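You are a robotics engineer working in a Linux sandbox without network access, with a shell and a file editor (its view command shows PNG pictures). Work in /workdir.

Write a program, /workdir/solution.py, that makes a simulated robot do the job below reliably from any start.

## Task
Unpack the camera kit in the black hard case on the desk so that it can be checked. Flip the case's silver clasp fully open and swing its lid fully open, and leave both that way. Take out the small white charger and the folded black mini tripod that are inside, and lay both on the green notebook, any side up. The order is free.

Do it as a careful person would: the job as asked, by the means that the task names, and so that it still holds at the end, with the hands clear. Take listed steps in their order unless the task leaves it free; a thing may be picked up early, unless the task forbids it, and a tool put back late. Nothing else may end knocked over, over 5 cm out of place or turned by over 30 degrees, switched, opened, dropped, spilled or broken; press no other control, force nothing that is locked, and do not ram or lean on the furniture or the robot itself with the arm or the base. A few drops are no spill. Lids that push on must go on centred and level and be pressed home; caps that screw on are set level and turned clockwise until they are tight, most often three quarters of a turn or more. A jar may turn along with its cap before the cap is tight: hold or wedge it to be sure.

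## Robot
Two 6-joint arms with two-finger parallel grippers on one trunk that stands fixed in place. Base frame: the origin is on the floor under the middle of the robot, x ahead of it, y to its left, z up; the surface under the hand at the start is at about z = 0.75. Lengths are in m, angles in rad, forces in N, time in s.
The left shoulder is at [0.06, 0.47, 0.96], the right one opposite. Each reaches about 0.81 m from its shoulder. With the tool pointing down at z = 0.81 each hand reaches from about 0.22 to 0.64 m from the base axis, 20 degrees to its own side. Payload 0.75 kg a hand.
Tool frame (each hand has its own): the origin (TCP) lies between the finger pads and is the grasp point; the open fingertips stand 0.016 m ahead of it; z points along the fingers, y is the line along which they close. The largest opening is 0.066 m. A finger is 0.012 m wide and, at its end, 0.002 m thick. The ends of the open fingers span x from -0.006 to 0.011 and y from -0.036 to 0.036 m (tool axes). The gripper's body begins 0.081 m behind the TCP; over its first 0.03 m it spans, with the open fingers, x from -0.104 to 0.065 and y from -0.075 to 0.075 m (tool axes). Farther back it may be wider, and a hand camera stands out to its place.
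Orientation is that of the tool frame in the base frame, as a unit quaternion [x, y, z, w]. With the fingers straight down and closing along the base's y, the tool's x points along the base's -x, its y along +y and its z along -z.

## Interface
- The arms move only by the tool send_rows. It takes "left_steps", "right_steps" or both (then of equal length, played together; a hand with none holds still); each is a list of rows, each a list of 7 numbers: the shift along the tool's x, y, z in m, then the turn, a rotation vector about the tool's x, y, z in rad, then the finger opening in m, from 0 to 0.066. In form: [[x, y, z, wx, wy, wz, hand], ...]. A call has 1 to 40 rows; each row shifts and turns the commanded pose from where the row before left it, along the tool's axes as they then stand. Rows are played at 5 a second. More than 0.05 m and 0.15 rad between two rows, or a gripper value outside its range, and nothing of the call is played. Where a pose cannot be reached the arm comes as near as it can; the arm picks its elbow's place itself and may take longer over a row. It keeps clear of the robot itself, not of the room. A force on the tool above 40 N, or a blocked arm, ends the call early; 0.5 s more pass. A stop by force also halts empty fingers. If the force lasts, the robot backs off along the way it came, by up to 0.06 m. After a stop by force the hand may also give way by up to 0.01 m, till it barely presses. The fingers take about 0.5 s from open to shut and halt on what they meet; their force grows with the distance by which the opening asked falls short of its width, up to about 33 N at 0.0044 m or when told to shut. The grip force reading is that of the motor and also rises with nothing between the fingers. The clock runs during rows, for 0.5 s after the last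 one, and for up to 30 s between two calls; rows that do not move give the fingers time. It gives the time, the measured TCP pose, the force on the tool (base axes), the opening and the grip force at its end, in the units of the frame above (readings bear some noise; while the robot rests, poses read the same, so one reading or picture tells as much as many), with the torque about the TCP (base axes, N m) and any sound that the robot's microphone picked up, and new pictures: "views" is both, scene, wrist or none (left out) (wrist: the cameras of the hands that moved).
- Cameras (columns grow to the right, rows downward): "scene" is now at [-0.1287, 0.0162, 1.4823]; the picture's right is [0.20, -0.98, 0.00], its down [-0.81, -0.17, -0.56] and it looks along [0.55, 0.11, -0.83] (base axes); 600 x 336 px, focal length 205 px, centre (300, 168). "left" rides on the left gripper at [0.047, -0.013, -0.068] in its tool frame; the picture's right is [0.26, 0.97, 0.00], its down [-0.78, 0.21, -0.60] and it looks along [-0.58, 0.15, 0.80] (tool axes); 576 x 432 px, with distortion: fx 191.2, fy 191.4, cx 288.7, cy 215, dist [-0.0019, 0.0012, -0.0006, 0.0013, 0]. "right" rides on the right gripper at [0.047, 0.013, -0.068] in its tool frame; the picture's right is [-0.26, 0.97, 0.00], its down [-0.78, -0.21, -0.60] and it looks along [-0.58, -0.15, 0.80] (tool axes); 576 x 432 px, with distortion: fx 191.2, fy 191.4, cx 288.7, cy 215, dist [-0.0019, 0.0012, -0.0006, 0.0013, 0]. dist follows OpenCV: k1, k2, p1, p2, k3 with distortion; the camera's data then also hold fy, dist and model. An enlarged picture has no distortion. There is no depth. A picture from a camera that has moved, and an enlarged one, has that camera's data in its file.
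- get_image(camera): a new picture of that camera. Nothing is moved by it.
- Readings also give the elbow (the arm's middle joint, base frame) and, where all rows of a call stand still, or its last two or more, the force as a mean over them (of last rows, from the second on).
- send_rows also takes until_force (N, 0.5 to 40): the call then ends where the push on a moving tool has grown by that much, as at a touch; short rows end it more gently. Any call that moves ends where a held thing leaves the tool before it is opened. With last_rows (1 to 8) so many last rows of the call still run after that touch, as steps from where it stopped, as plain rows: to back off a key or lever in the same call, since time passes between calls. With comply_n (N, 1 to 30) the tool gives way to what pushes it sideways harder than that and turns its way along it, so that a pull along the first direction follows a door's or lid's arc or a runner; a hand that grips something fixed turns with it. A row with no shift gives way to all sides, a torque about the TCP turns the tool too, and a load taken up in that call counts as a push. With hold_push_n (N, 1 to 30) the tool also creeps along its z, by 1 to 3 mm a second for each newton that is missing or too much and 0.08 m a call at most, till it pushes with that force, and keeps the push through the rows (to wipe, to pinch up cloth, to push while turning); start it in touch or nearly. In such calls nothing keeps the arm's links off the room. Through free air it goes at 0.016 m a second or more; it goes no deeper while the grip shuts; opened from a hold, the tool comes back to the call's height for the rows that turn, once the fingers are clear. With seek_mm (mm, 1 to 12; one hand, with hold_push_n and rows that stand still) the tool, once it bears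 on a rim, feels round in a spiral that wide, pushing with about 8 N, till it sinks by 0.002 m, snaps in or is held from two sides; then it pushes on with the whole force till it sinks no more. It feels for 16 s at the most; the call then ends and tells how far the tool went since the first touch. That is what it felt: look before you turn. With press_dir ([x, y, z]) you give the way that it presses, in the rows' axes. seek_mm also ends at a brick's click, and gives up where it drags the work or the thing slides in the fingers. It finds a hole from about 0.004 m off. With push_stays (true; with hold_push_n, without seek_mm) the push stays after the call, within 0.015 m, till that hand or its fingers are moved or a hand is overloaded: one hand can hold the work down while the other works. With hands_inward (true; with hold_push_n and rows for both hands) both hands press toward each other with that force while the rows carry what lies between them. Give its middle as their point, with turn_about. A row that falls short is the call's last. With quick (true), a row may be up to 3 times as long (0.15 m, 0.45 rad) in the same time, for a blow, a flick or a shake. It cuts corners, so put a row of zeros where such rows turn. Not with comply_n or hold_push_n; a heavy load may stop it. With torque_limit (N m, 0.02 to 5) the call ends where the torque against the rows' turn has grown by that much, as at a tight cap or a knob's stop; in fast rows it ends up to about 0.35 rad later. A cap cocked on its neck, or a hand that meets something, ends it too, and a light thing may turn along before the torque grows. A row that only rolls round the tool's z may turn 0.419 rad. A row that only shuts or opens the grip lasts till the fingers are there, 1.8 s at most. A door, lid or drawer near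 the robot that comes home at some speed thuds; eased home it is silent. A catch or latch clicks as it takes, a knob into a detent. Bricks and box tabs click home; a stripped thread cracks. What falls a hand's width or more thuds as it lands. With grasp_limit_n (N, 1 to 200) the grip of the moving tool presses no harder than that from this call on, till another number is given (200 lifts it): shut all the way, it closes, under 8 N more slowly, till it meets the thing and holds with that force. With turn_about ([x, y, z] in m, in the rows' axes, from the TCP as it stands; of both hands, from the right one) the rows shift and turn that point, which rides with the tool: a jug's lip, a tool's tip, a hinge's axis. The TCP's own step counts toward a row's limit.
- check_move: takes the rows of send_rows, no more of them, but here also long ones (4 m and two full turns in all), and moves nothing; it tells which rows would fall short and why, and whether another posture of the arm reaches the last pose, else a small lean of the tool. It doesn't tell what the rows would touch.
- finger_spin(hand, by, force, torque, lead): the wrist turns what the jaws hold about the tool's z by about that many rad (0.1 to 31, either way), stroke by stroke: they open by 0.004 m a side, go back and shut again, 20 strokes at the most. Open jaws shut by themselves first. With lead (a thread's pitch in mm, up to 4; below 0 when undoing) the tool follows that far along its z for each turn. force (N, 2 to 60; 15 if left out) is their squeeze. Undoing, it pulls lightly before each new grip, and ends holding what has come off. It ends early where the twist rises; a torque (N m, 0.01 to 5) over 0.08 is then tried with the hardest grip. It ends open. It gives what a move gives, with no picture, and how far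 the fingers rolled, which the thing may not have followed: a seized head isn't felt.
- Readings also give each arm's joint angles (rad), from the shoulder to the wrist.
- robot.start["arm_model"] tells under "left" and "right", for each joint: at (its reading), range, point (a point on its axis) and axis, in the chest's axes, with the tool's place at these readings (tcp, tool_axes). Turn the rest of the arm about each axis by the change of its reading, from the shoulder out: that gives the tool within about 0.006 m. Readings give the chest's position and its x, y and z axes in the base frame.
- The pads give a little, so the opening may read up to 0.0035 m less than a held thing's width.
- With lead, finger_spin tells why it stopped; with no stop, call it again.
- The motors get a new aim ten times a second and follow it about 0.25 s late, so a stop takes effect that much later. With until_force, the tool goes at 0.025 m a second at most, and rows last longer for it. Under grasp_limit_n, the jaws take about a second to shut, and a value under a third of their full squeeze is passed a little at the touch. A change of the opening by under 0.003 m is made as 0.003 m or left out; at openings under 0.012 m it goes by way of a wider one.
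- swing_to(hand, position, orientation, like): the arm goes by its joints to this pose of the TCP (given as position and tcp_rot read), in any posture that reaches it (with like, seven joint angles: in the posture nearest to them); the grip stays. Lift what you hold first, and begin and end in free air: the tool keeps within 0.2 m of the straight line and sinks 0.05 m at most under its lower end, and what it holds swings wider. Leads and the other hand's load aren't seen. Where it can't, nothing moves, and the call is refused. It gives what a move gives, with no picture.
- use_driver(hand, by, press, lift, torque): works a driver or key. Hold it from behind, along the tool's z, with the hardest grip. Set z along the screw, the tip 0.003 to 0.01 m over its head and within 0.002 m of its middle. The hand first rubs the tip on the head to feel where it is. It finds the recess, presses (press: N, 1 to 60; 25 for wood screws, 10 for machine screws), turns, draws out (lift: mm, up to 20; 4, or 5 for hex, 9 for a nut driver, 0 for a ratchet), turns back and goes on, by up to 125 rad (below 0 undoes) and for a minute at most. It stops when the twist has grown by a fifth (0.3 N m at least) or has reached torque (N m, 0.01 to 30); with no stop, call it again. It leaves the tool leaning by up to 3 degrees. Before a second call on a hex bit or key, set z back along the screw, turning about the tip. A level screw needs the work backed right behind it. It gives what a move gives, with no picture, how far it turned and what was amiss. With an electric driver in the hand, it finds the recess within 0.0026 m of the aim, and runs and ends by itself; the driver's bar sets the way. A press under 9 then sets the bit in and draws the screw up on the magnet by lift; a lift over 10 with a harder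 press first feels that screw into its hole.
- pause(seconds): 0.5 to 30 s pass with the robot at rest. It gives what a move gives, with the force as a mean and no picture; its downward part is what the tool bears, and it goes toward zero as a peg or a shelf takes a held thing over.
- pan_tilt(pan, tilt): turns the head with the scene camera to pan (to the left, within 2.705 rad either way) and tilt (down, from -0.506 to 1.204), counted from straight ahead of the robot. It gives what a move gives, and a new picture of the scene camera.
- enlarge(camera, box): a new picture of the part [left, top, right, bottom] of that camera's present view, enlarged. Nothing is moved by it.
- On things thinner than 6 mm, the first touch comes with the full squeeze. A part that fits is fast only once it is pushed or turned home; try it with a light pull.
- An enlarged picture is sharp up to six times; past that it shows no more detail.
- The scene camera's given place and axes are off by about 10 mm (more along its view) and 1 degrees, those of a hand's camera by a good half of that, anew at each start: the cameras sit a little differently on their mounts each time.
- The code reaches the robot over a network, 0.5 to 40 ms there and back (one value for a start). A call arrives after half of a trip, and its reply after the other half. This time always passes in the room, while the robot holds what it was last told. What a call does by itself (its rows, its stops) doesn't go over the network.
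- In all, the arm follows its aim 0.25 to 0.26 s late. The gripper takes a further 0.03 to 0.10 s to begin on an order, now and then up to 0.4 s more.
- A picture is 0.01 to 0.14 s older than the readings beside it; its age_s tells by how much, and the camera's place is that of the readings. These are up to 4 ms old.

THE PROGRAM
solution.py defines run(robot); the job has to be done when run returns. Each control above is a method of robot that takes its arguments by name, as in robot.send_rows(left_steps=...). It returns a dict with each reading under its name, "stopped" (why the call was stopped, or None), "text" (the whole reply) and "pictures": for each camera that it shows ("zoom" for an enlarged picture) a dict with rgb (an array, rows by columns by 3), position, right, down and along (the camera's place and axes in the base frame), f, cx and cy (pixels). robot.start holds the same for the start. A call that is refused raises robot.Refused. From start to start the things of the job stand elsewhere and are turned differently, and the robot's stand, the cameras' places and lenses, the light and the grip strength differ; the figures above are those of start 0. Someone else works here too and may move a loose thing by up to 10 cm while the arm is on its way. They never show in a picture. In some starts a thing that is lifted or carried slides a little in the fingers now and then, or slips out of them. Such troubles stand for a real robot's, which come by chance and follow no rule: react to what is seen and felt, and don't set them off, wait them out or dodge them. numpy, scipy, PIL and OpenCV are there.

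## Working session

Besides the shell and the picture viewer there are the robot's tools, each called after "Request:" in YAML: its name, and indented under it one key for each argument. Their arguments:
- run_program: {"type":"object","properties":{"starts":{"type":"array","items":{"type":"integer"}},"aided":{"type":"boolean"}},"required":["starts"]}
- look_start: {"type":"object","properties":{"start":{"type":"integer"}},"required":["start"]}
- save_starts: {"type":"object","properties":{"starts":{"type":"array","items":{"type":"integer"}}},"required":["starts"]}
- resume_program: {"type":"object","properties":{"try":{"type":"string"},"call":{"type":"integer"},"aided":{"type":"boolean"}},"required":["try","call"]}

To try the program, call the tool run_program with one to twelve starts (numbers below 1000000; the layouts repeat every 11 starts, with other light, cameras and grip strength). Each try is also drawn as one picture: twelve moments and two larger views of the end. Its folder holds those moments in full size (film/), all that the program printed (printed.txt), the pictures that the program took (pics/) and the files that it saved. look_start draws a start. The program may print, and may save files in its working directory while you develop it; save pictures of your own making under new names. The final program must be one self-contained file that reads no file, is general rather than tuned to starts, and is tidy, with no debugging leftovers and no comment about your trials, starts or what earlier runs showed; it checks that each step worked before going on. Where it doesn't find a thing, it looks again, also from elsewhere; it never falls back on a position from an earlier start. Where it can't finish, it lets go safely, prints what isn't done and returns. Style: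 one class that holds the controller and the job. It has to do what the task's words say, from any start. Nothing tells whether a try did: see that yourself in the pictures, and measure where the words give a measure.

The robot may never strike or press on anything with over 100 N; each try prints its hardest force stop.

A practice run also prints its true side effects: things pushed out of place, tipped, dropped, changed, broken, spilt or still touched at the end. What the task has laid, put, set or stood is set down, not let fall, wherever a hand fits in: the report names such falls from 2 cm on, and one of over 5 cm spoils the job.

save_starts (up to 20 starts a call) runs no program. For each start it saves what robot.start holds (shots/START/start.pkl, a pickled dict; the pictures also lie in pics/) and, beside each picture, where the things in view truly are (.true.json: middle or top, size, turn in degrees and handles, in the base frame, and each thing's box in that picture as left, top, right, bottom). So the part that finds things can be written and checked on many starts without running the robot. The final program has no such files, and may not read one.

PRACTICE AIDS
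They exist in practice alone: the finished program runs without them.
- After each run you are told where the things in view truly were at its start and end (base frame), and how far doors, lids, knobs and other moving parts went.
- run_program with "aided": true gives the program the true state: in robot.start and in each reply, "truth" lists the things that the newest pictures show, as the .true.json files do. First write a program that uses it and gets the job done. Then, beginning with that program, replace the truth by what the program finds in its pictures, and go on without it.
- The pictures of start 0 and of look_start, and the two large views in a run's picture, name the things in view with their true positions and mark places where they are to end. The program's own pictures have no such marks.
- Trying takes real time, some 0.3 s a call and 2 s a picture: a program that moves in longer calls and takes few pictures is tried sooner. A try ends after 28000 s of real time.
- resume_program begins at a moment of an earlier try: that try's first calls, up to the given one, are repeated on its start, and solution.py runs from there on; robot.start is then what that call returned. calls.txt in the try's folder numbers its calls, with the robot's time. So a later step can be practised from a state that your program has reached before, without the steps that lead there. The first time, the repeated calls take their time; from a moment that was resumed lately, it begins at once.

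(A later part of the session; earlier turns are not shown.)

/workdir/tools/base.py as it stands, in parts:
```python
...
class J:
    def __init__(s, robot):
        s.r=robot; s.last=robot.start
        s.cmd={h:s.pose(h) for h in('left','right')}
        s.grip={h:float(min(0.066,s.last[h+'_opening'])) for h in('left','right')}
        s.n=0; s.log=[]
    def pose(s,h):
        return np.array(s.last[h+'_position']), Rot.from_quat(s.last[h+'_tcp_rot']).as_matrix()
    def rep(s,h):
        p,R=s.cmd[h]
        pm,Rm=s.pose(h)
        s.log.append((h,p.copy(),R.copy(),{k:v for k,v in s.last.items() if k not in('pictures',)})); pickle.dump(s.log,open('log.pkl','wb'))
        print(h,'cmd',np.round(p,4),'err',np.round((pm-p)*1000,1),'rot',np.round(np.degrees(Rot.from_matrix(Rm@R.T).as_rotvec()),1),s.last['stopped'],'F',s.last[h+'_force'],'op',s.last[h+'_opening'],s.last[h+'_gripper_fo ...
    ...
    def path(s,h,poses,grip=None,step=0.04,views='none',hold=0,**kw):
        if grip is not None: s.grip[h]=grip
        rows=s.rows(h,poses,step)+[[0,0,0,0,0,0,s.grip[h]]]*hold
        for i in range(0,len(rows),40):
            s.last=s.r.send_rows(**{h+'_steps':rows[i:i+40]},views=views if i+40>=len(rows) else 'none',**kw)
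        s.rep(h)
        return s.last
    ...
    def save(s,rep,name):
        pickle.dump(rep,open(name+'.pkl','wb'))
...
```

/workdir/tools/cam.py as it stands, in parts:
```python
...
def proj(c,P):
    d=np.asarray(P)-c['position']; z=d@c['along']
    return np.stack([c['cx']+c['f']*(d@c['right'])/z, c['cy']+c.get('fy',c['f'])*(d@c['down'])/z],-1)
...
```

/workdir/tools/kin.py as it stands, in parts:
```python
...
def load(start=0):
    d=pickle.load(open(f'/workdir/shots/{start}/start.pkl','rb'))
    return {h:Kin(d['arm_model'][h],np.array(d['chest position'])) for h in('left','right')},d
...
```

View /workdir/viz/m.png

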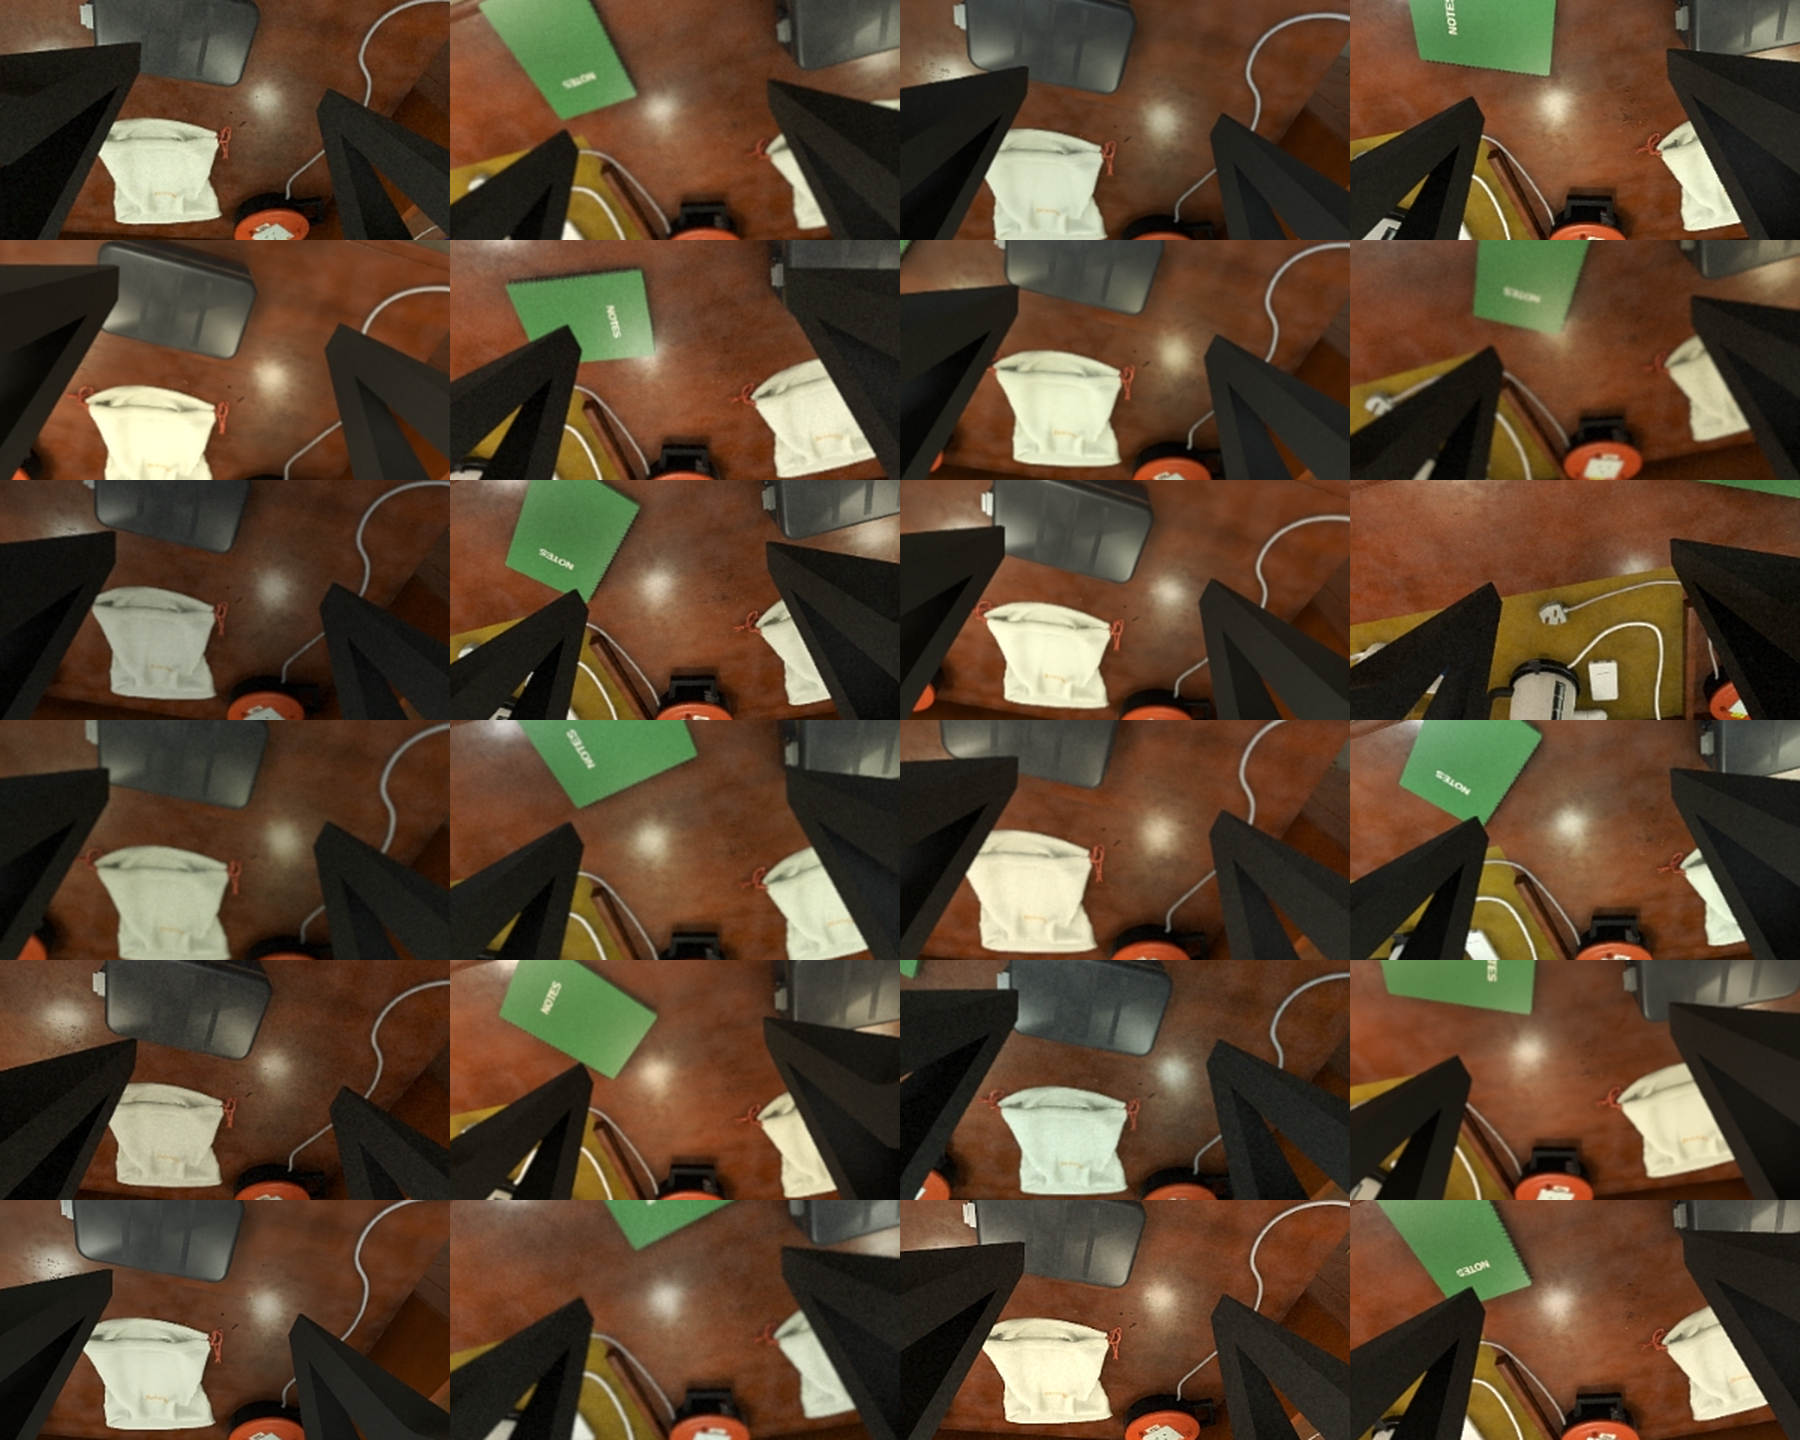

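```bash
cd /workdir; cat > tools/vis.py <<'E'
import numpy as np, cv2
from scipy.spatial.transform import Rotation as Rot
from scipy.ndimage import map_coordinates
np.set_printoptions(suppress=True, linewidth=200, precision=3)
def turn(w): return Rot.from_rotvec(w).as_matrix()
def project(pic, points):
    d = np.asarray(points) - pic['position']
    z = np.maximum(d @ pic['along'], 0.004)
    x, y = d @ pic['right'] / z, d @ pic['down'] / z
    if 'dist' in pic:
        k1, k2, p1, p2, _ = pic['dist']
        r2 = np.minimum(x*x + y*y, 4.0)
        k = 1 + k1*r2 + k2*r2*r2
        xc, yc = np.clip(x,-2,2), np.clip(y,-2,2)
        x, y = x*k + 2*p1*xc*yc + p2*(r2 + 2*xc*xc), y*k + p1*(r2 + 2*yc*yc) + 2*p2*xc*yc
    return np.stack([pic['cx'] - 0.5 + pic['f']*x, pic['cy'] - 0.5 + pic.get('fy', pic['f'])*y], -1)
def sample(image, uv):
    return map_coordinates(image, [uv[..., 1], uv[..., 0]], order=1, mode='nearest')
def outline(pic, bodies, spacing):
    pts, normals = [], []
    hulls = [cv2.convexHull(project(pic, b).astype(np.float32), returnPoints=False)[:, 0] for b in bodies]
    for i, (body, hull) in enumerate(zip(bodies, hulls)):
        ring = body[np.append(hull, hull[0])]
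        uv = project(pic, ring)
        run = np.append(0, np.cumsum(np.linalg.norm(np.diff(uv, axis=0), axis=1)))
        at = np.arange(0, run[-1], max(spacing, run[-1]/1500))
        k = np.searchsorted(run, at, side='right') - 1
        t = ((at - run[k]) / (run[k+1] - run[k]))[:, None]
        p = ring[k] * (1 - t) + ring[k+1] * t
        n = (uv[k+1] - uv[k])[:, ::-1] * [1, -1]
        n /= np.linalg.norm(n, axis=1, keepdims=True)
        keep = np.ones(len(p), bool)
        q = project(pic, p) + 2*n
        for j, other in enumerate(bodies):
            if j != i:
                poly = project(pic, other[hulls[j]]).astype(np.float32)
                keep &= [cv2.pointPolygonTest(poly, (float(a), float(b)), False) < 0 for a, b in q]
        pts.append(p[keep]); normals.append(n[keep])
    return np.vstack(pts), np.vstack(normals)
def edges(feature, uv, normal, reach):
    s = np.arange(-reach - 1, reach + 1.01, 0.5)
    prof = sample(feature, uv[:, None] + s[None, :, None]*normal[:, None])
    g = prof[:, 4:] - prof[:, :-4]
    s = s[2:-2]
    k = np.clip(np.argmax(g*(1 - 0.4*(s/reach)**2), axis=1), 1, len(s)-2)
    i = np.arange(len(k))
    a, b, c = g[i, k-1], g[i, k], g[i, k+1]
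    off = s[k] + 0.25*np.clip((a - c)/np.minimum(a - 2*b + c, -1e-6), -2, 2)
    return off, b
E
cat > /tmp/f.py <<'E'
import sys; sys.path.insert(0,'/workdir/tools')
from vis import *
import pickle
from scipy.optimize import least_squares
from PIL import Image
def toolpic(d,h):
    c=dict(d['pictures'][h]); R=Rot.from_quat(d[h+'_tcp_rot']).as_matrix()
    c['position']=R.T@(c['position']-d[h+'_position'])
    for k in('right','down','along'): c[k]=R.T@c[k]
    return c
def finger(sh,side,w):
    xa,xb,th,xa2,xb2,yi,yo=sh
    P=[(x,w/2+y,0.016) for x in(xa,xb) for y in(0,th)]+[(x,w/2+y,0.016-0.035) for x in(xa2,xb2) for y in(yi,yo)]
    return np.array(P)*[1,side,1]
sh0=np.array([-5,5,1.5,-15.4,15.4,3,17])/1000
def feat(rgb):
    f=rgb.astype(np.float32); 
    return cv2.GaussianBlur(np.log(12+f.max(2)+np.abs(f[...,0]-f[...,1])),(0,0),0.8)
def moved(c,x):
    c=dict(c); c['position']=c['position']+x[:3]; return c
def coarse(c,F,sh,w):
    P,N=outline(c,[finger(sh,s,w) for s in(1,-1)],3); k=P[:,2]>-0.014; P,N=P[k],N[k]
    X=np.random.default_rng(0).normal(size=(6000,3))*0.004
    G=cv2.GaussianBlur(F,(0,0),1.2)
    uv=project(c,P[None]-X[:,None])
    sc=np.clip(sample(G,uv+2*N)-sample(G,uv-2*N),-0.2,0.4).mean(1)
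    return X[sc.argmax()],sc.max()
data=[]
for s in range(20):
    d=pickle.load(open(f'/workdir/shots/{s}/start.pkl','rb'))
    for h in('left','right'):
        c=toolpic(d,h); F=feat(c['rgb']); w=d[h+'_opening']
        x,sc=coarse(c,F,sh0,w); data.append([s,h,c,F,w,x,sc])
sh=sh0.copy()
for it,reach in enumerate([6,5,4,3,3,2.5]):
    obs=[]
    for s,h,c,F,w,x,sc in data:
        cm=moved(c,x); O=[]
        for side in(1,-1):
            B=finger(sh,side,w); uv=project(cm,B); hull=cv2.convexHull(uv.astype(np.float32),returnPoints=False)[:,0]
            for a,b in zip(hull,np.roll(hull,-1)):
                if a>=4 and b>=4: continue
                L=np.linalg.norm(uv[a]-uv[b]); n=(uv[b]-uv[a])[::-1]*[1,-1]/L
                for t in np.arange(1.5,L-1,3)/L:
                    p=B[a]*(1-t)+B[b]*t
                    if p[2]>-0.016: O.append((side,a,b,t,*n,*project(cm,p)))
        O=np.array(O); off,g=edges(F,O[:,6:8],O[:,4:6],reach)
        O[:,6:8]+=off[:,None]*O[:,4:6]; obs.append(O[g>0.1])
    def res(v):
        sh=v[:7]/1000; X=v[7:].reshape(-1,3)/1000; r=[]
        for (s,h,c,F,w,_,_),O,x in zip(data,obs,X):
            B=finger(sh,1,w); p=B[O[:,1].astype(int)]*(1-O[:,3:4])+B[O[:,2].astype(int)]*O[:,3:4]; p[:,1]*=O[:,0]
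            r.append(((project(moved(c,x),p)-O[:,6:8])*O[:,4:6]).sum(1))
        return np.concatenate(r+[X.ravel()/0.003*0.5,(sh-sh0)/0.002, X.mean(0)*1e3])
    o=least_squares(res,np.r_[sh,np.concatenate([d[5] for d in data])]*1000,loss='soft_l1',f_scale=0.7,max_nfev=8)
    sh=o.x[:7]/1000
    for d,x in zip(data,o.x[7:].reshape(-1,3)/1000): d[5]=x
    print(sh*1000,np.median(np.abs(o.fun)),np.percentile(np.abs(o.fun),90))
for h in('left','right'):
    X=np.array([d[5] for d in data if d[1]==h])*1000; print(h,X.mean(0),X.std(0),np.abs(X).max(0))
W=Image.new('RGB',(4*450,6*240))
for k,(s,h,c,F,w,x,sc) in enumerate(data[:24]):
    im=np.array(Image.fromarray(c['rgb']).crop((138,130,438,290)).resize((450,240),Image.LANCZOS))
    P,N=outline(moved(c,x),[finger(sh,s,w) for s in(1,-1)],3)
    for u,v in (project(moved(c,x),P)+0.5-[138,130])*1.5: cv2.circle(im,(int(u),int(v)),0,(0,255,255),-1)
    W.paste(Image.fromarray(im),(k%4*450,k//4*240))
W.save('/workdir/viz/m.png')
E
time python /tmp/f.py
```

```text
[ -3.213   6.57    1.79  -15.688  13.345   3.397  18.064] 0.2486375409396145 0.9319006794494888
[ -2.739   6.901   1.762 -15.252  13.797   3.395  17.534] 0.25921136763000696 0.8592779411015201
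[ -1.903   7.741   1.744 -14.391  14.618   3.379  17.559] 0.2602275448733441 0.8663079944536288
[ -1.905   7.742   1.733 -14.378  14.616   3.375  17.572] 0.26043498887691635 0.8819875176054389
[ -1.907   7.739   1.736 -14.377  14.618   3.374  17.563] 0.26239538412421914 0.884472209463767
[ -1.907   7.742   1.728 -14.37   14.618   3.37   17.564] 0.26251279574630376 0.8889850827571233
left [-0.295  1.187  2.153] [4.077 3.268 4.311] [9.889 6.875 9.342]
right [-0.611 -0.495 -0.772] [4.912 2.959 5.059] [11.747  6.32  10.556]
real	0m18.334s
user	0m22.293s
sys	0m0.679s
```

View /workdir/viz/m.png

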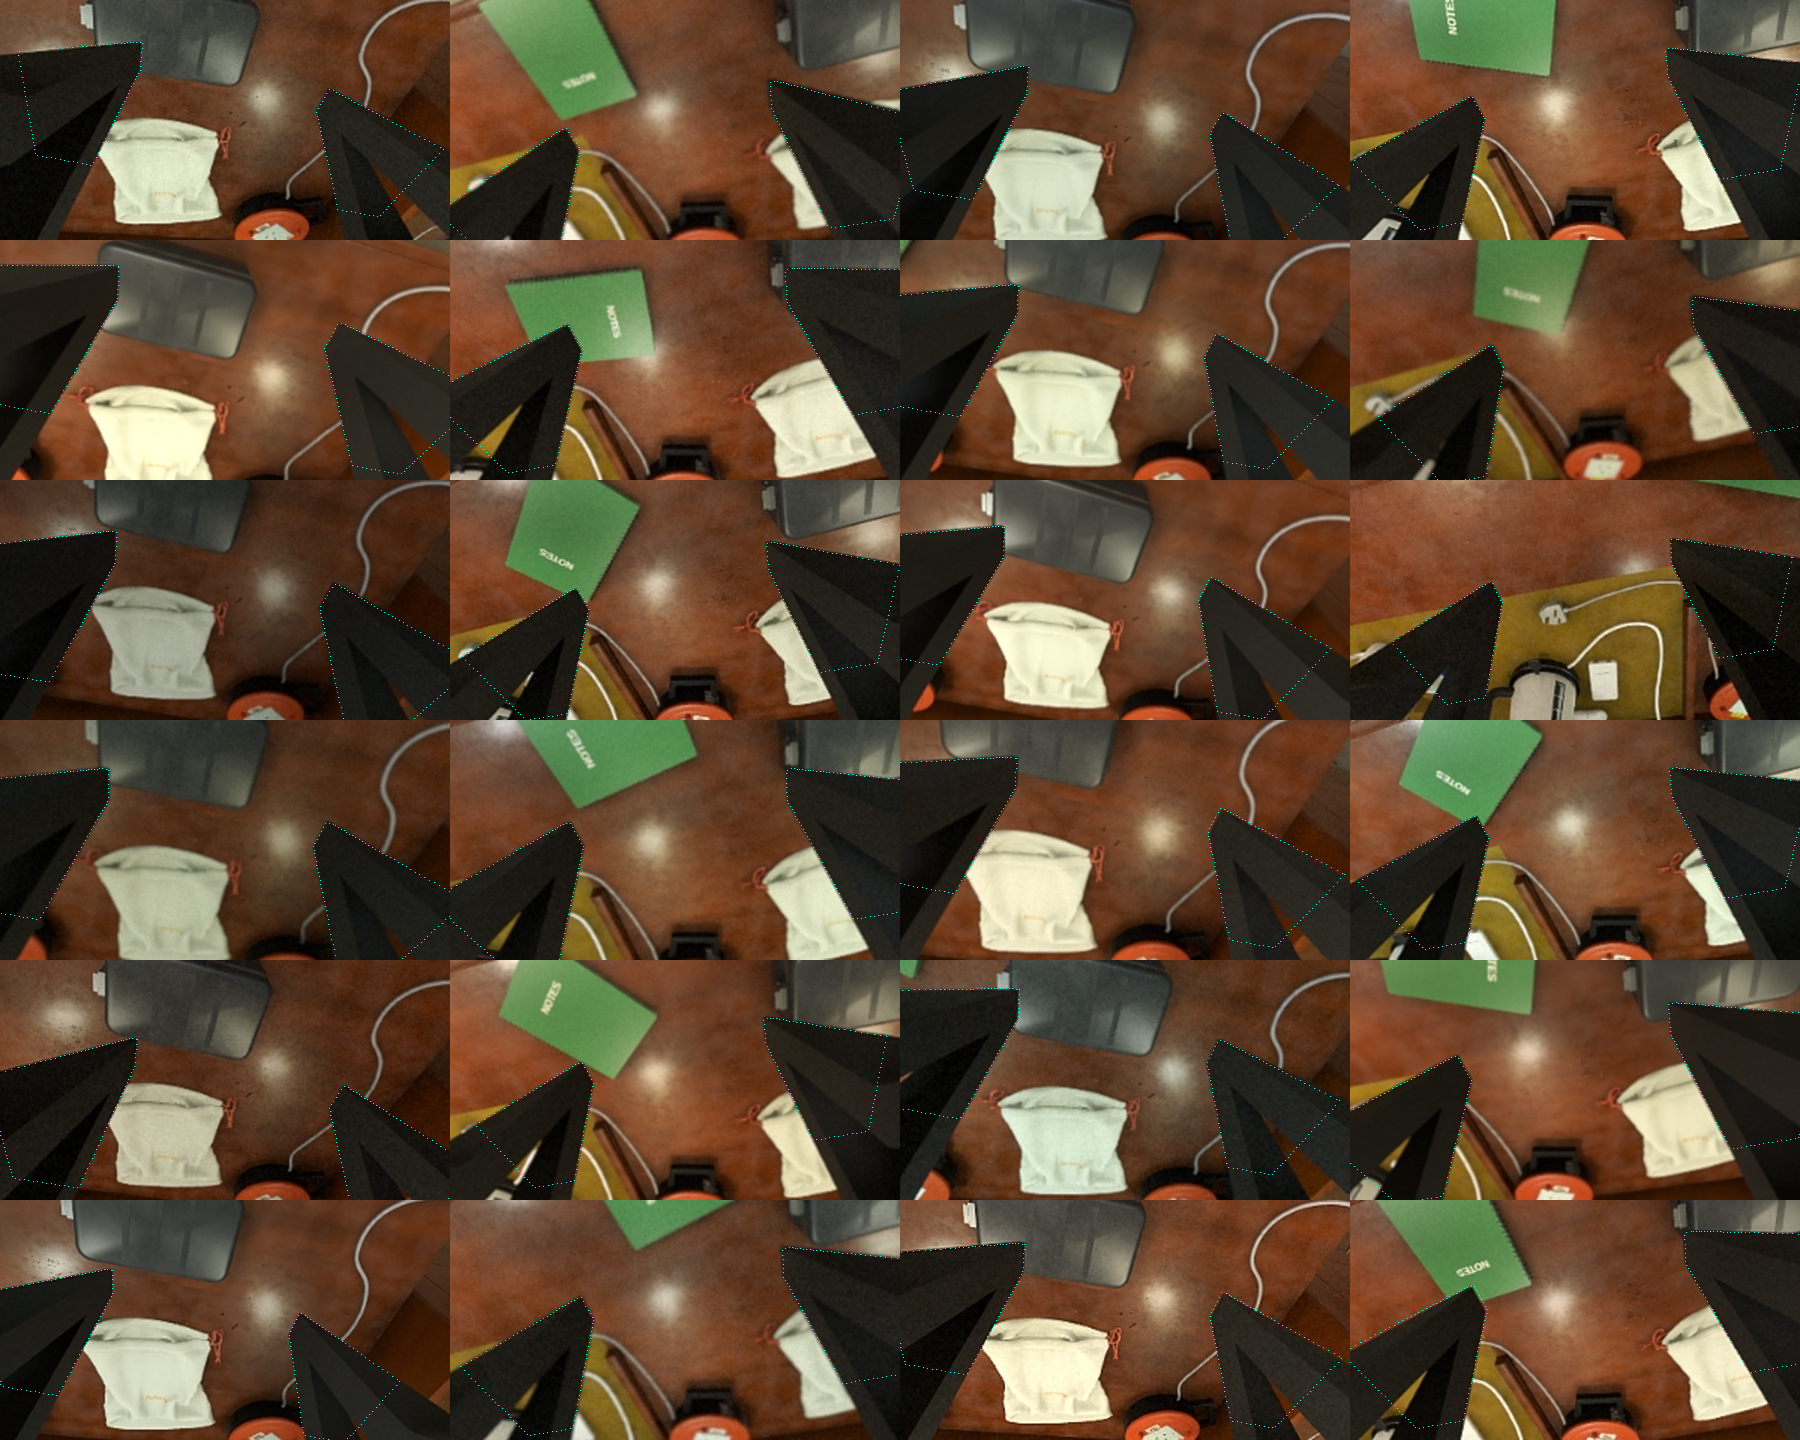

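```bash
cd /workdir; cat > tools/core0.py <<'E'
import numpy as np, pickle, cv2
from scipy.spatial.transform import Rotation
np.set_printoptions(suppress=True, linewidth=200, precision=1)
HANDS=('left','right')
def turn(v): return Rotation.from_rotvec(v).as_matrix()
def rotvec(R): return Rotation.from_matrix(R).as_rotvec()
def frame(z, y):
    z=np.array(z,float); z/=np.linalg.norm(z)
    y=np.array(y,float); y-=z*(y@z); y/=np.linalg.norm(y)
    return np.column_stack([np.cross(y,z),y,z])
def tilt(a):
    a=np.radians(a)
    return frame([0,np.sin(a),-np.cos(a)],[0,np.cos(a),np.sin(a)])
def V(*a): return np.array(a,float)
class U:
    def __init__(self, robot):
        self.robot=robot; self.state=robot.start
        self.model={h:{k:np.array(v,float) for k,v in robot.start['arm_model'][h].items()} for h in HANDS}
        self.chest=np.array(robot.start['chest position'])
        self.goal={h:self.joints(h) for h in HANDS}
        self.aim={h:self.forward(h,self.goal[h])[:2] for h in HANDS}
        self.sag={h:V(0,9,0,0,0,0,0)/1000 for h in HANDS}
        self.play=V(5,21,0,8,5,5,5)/1000
        self.side={h:np.zeros(7) for h in HANDS}
        self.grip={h:0.066 for h in HANDS}
        self.log=[]
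    def joints(self,h): return np.array(self.state[h+'_joint angles'])
    def reading(self,h): return np.array(self.state[h+'_position']),Rotation.from_quat(self.state[h+'_tcp_rot']).as_matrix()
    def forward(self,hand,q):
        m=self.model[hand]; R=np.eye(3); t=self.chest.copy(); P=[];A=[]
        for point,axis,step in zip(m['point'],m['axis'],Rotation.from_rotvec(m['axis']*(q-m['at'])[:,None]).as_matrix()):
            P.append(R@point+t); A.append(R@axis)
            t=t+R@(point-step@point); R=R@step
        p=R@m['tcp']+t
        return p,R@Rotation.from_matrix(m['tool_axes'].T).as_matrix(),np.vstack([np.cross(A,p-np.array(P)).T,np.transpose(A)])
    def inverse(self,hand,p,R,q):
        lo,hi=self.model[hand]['range'].T; W=V(1,1,1,.2,.2,.2)
        for _ in range(60):
            pc,Rc,J=self.forward(hand,q)
            e=np.r_[p-pc,rotvec(R@Rc.T)]*W
            if np.abs(e).max()<2e-5: return q
            J=J*W[:,None]; dq=J.T@np.linalg.solve(J@J.T+1e-5*np.eye(6),e)
            q=np.clip(q+dq*min(1,0.3/np.abs(dq).max()),lo,hi)
        return None
    def plan(self,hand,poses,step):
        q=self.goal[hand]; p0,R0,_=self.forward(hand,q); Q=[]
        for p,R in poses:
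            w=rotvec(R@R0.T); n=int(max(1,np.ceil(np.linalg.norm(p-p0)/step),np.ceil(np.linalg.norm(w)/(3.5*step))))
            for t in np.arange(1,n+1)/n:
                q=self.inverse(hand,p0+t*(p-p0),turn(t*w)@R0,q)
                if q is None: raise RuntimeError('unreachable')
                Q.append(q)
            p0,R0=p,R
        return Q
    def drive(self,hand,Q,hold=2):
        rows=[]
        for q in Q:
            self.side[hand]=np.clip(self.side[hand]+(q-self.goal[hand])/0.001,-1,1); self.goal[hand]=q
            qc=q-self.sag[hand]+self.play*self.side[hand]
            p,R,_=self.forward(hand,qc)
            p0,R0=self.aim[hand]; w=rotvec(R0.T@R)
            n=int(max(1,np.ceil(np.linalg.norm(p-p0)/0.048),np.ceil(np.linalg.norm(w)/0.145)))
            rows+=[[*map(float,(R0@turn(w*i/n)).T@(p-p0)/n),*map(float,w/n),self.grip[hand]] for i in range(n)]
            self.aim[hand]=p,R
        rows+=[[0,0,0,0,0,0,self.grip[hand]]]*hold
        for i in range(0,len(rows),40):
            self.state=self.robot.send_rows(**{hand+'_steps':rows[i:i+40]},views='none')
            if self.state['stopped'] or 'reach' in self.state['text']: print(self.state['text'][:400])
        p,R,_=self.forward(hand,q); pm,Rm=self.reading(hand)
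        print(hand,'side',self.side[hand],'q-qc',(self.joints(hand)-qc)*1000,'q-goal',(self.joints(hand)-q)*1000,'err',(pm-p)*1000,'q5',q[5].round(2))
    def move(self,hand,poses,step=0.035,fix=2):
        Q=self.plan(hand,poses,step); self.drive(hand,Q)
        q=Q[-1]
        for i in range(fix):
            e=self.joints(hand)-q
            if np.linalg.norm(self.reading(hand)[0]-poses[-1][0])<0.001: break
            moved=np.abs(e)>0.0012
            self.sag[hand]+=np.where(moved,e,0)
            self.goal[hand]=np.where(moved,self.joints(hand),q)
            self.drive(hand,[q],3)
    def shot(self,cam,name):
        r=self.robot.get_image(camera=cam); self.log.append((name,cam,r)); return r
def run(robot):
    u=U(robot); u.log.append(('start','all',robot.start))
    t={t['name']:t for t in robot.start['truth']}
    C=V(*t['hard case']['centre'][:2],0)+V(0,0.004,0)
    P=C+V(0,-0.1,0.813)
    c=robot.start['pictures']['scene']; d=C+V(0,0,0.81)-c['position']
    a,b=c['cx']+c['f']*(d@c['right'])/(d@c['along']),c['cy']+c['f']*(d@c['down'])/(d@c['along'])
    u.log.append(('zoom','zoom',robot.enlarge(camera='scene',box=[float(a-60),float(b-34),float(a+60),float(b+34)])))
    D=tilt(0)
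    for name,p,R in [('L0',C+V(0.03,0,1.0),D),('L1',C+V(0.03,0,0.93),D),('L2',C+V(0.0,0.0,0.90),D),
                     ('L3',C+V(0.0,0.0,0.93),turn([0,0,-np.pi/2])@D),('L4',C+V(0.0,0.0,0.93),turn([0,0.35,0])@turn([0,0,-np.pi/2])@D),('L5',C+V(0.0,0.0,0.93),turn([0,-0.35,0])@turn([0,0,-np.pi/2])@D),
                     ('L6',C+V(-0.04,0.0,0.93),turn([0,-0.6,0])@D),('L7',C+V(-0.1,0.0,0.93),turn([0,-1.1,0])@D),('L8',C+V(0.03,0,1.0),D)]:
        u.move('left',[(p,R)]); u.shot('left',name)
    u.move('left',[(V(0.3,0.33,1.1),D)])
    for name,p,R,g in [('R0',P+V(0.03,-0.05,0.15),tilt(30),0.066),('R1',P+V(0.0,-0.03,0.09),tilt(30),0.066),('R2',P+V(0,-0.017,0.058),tilt(30),0.0),
                       ('R3',P+V(0,-0.06,0.06),tilt(60),0.0),('R4',P+V(0,-0.04,0.02),tilt(60),0.0),('R5',P+V(0,-0.06,0.05),tilt(60),0.066),('R6',P+V(0.03,-0.05,0.15),tilt(30),0.066)]:
        u.grip['right']=g
        u.move('right',[(p,R)]); u.shot('right',name)
    pickle.dump(u.log,open('data.pkl','wb'))
    p,R=u.reading('right'); q=u.joints('right')
    for like in (None,list(map(float,q))):
        try:
            r=robot.swing_to(hand='right',position=list(map(float,p+V(0,0,0.01))),orientation=list(map(float,Rotation.from_matrix(R).as_quat())),**({'like':like} if like else {}))
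            print(p+V(0,0,0.01),r['text'])
        except Exception as e: print('refused',e)
E
cp tools/core0.py solution.py
```

```text
(no output)
```

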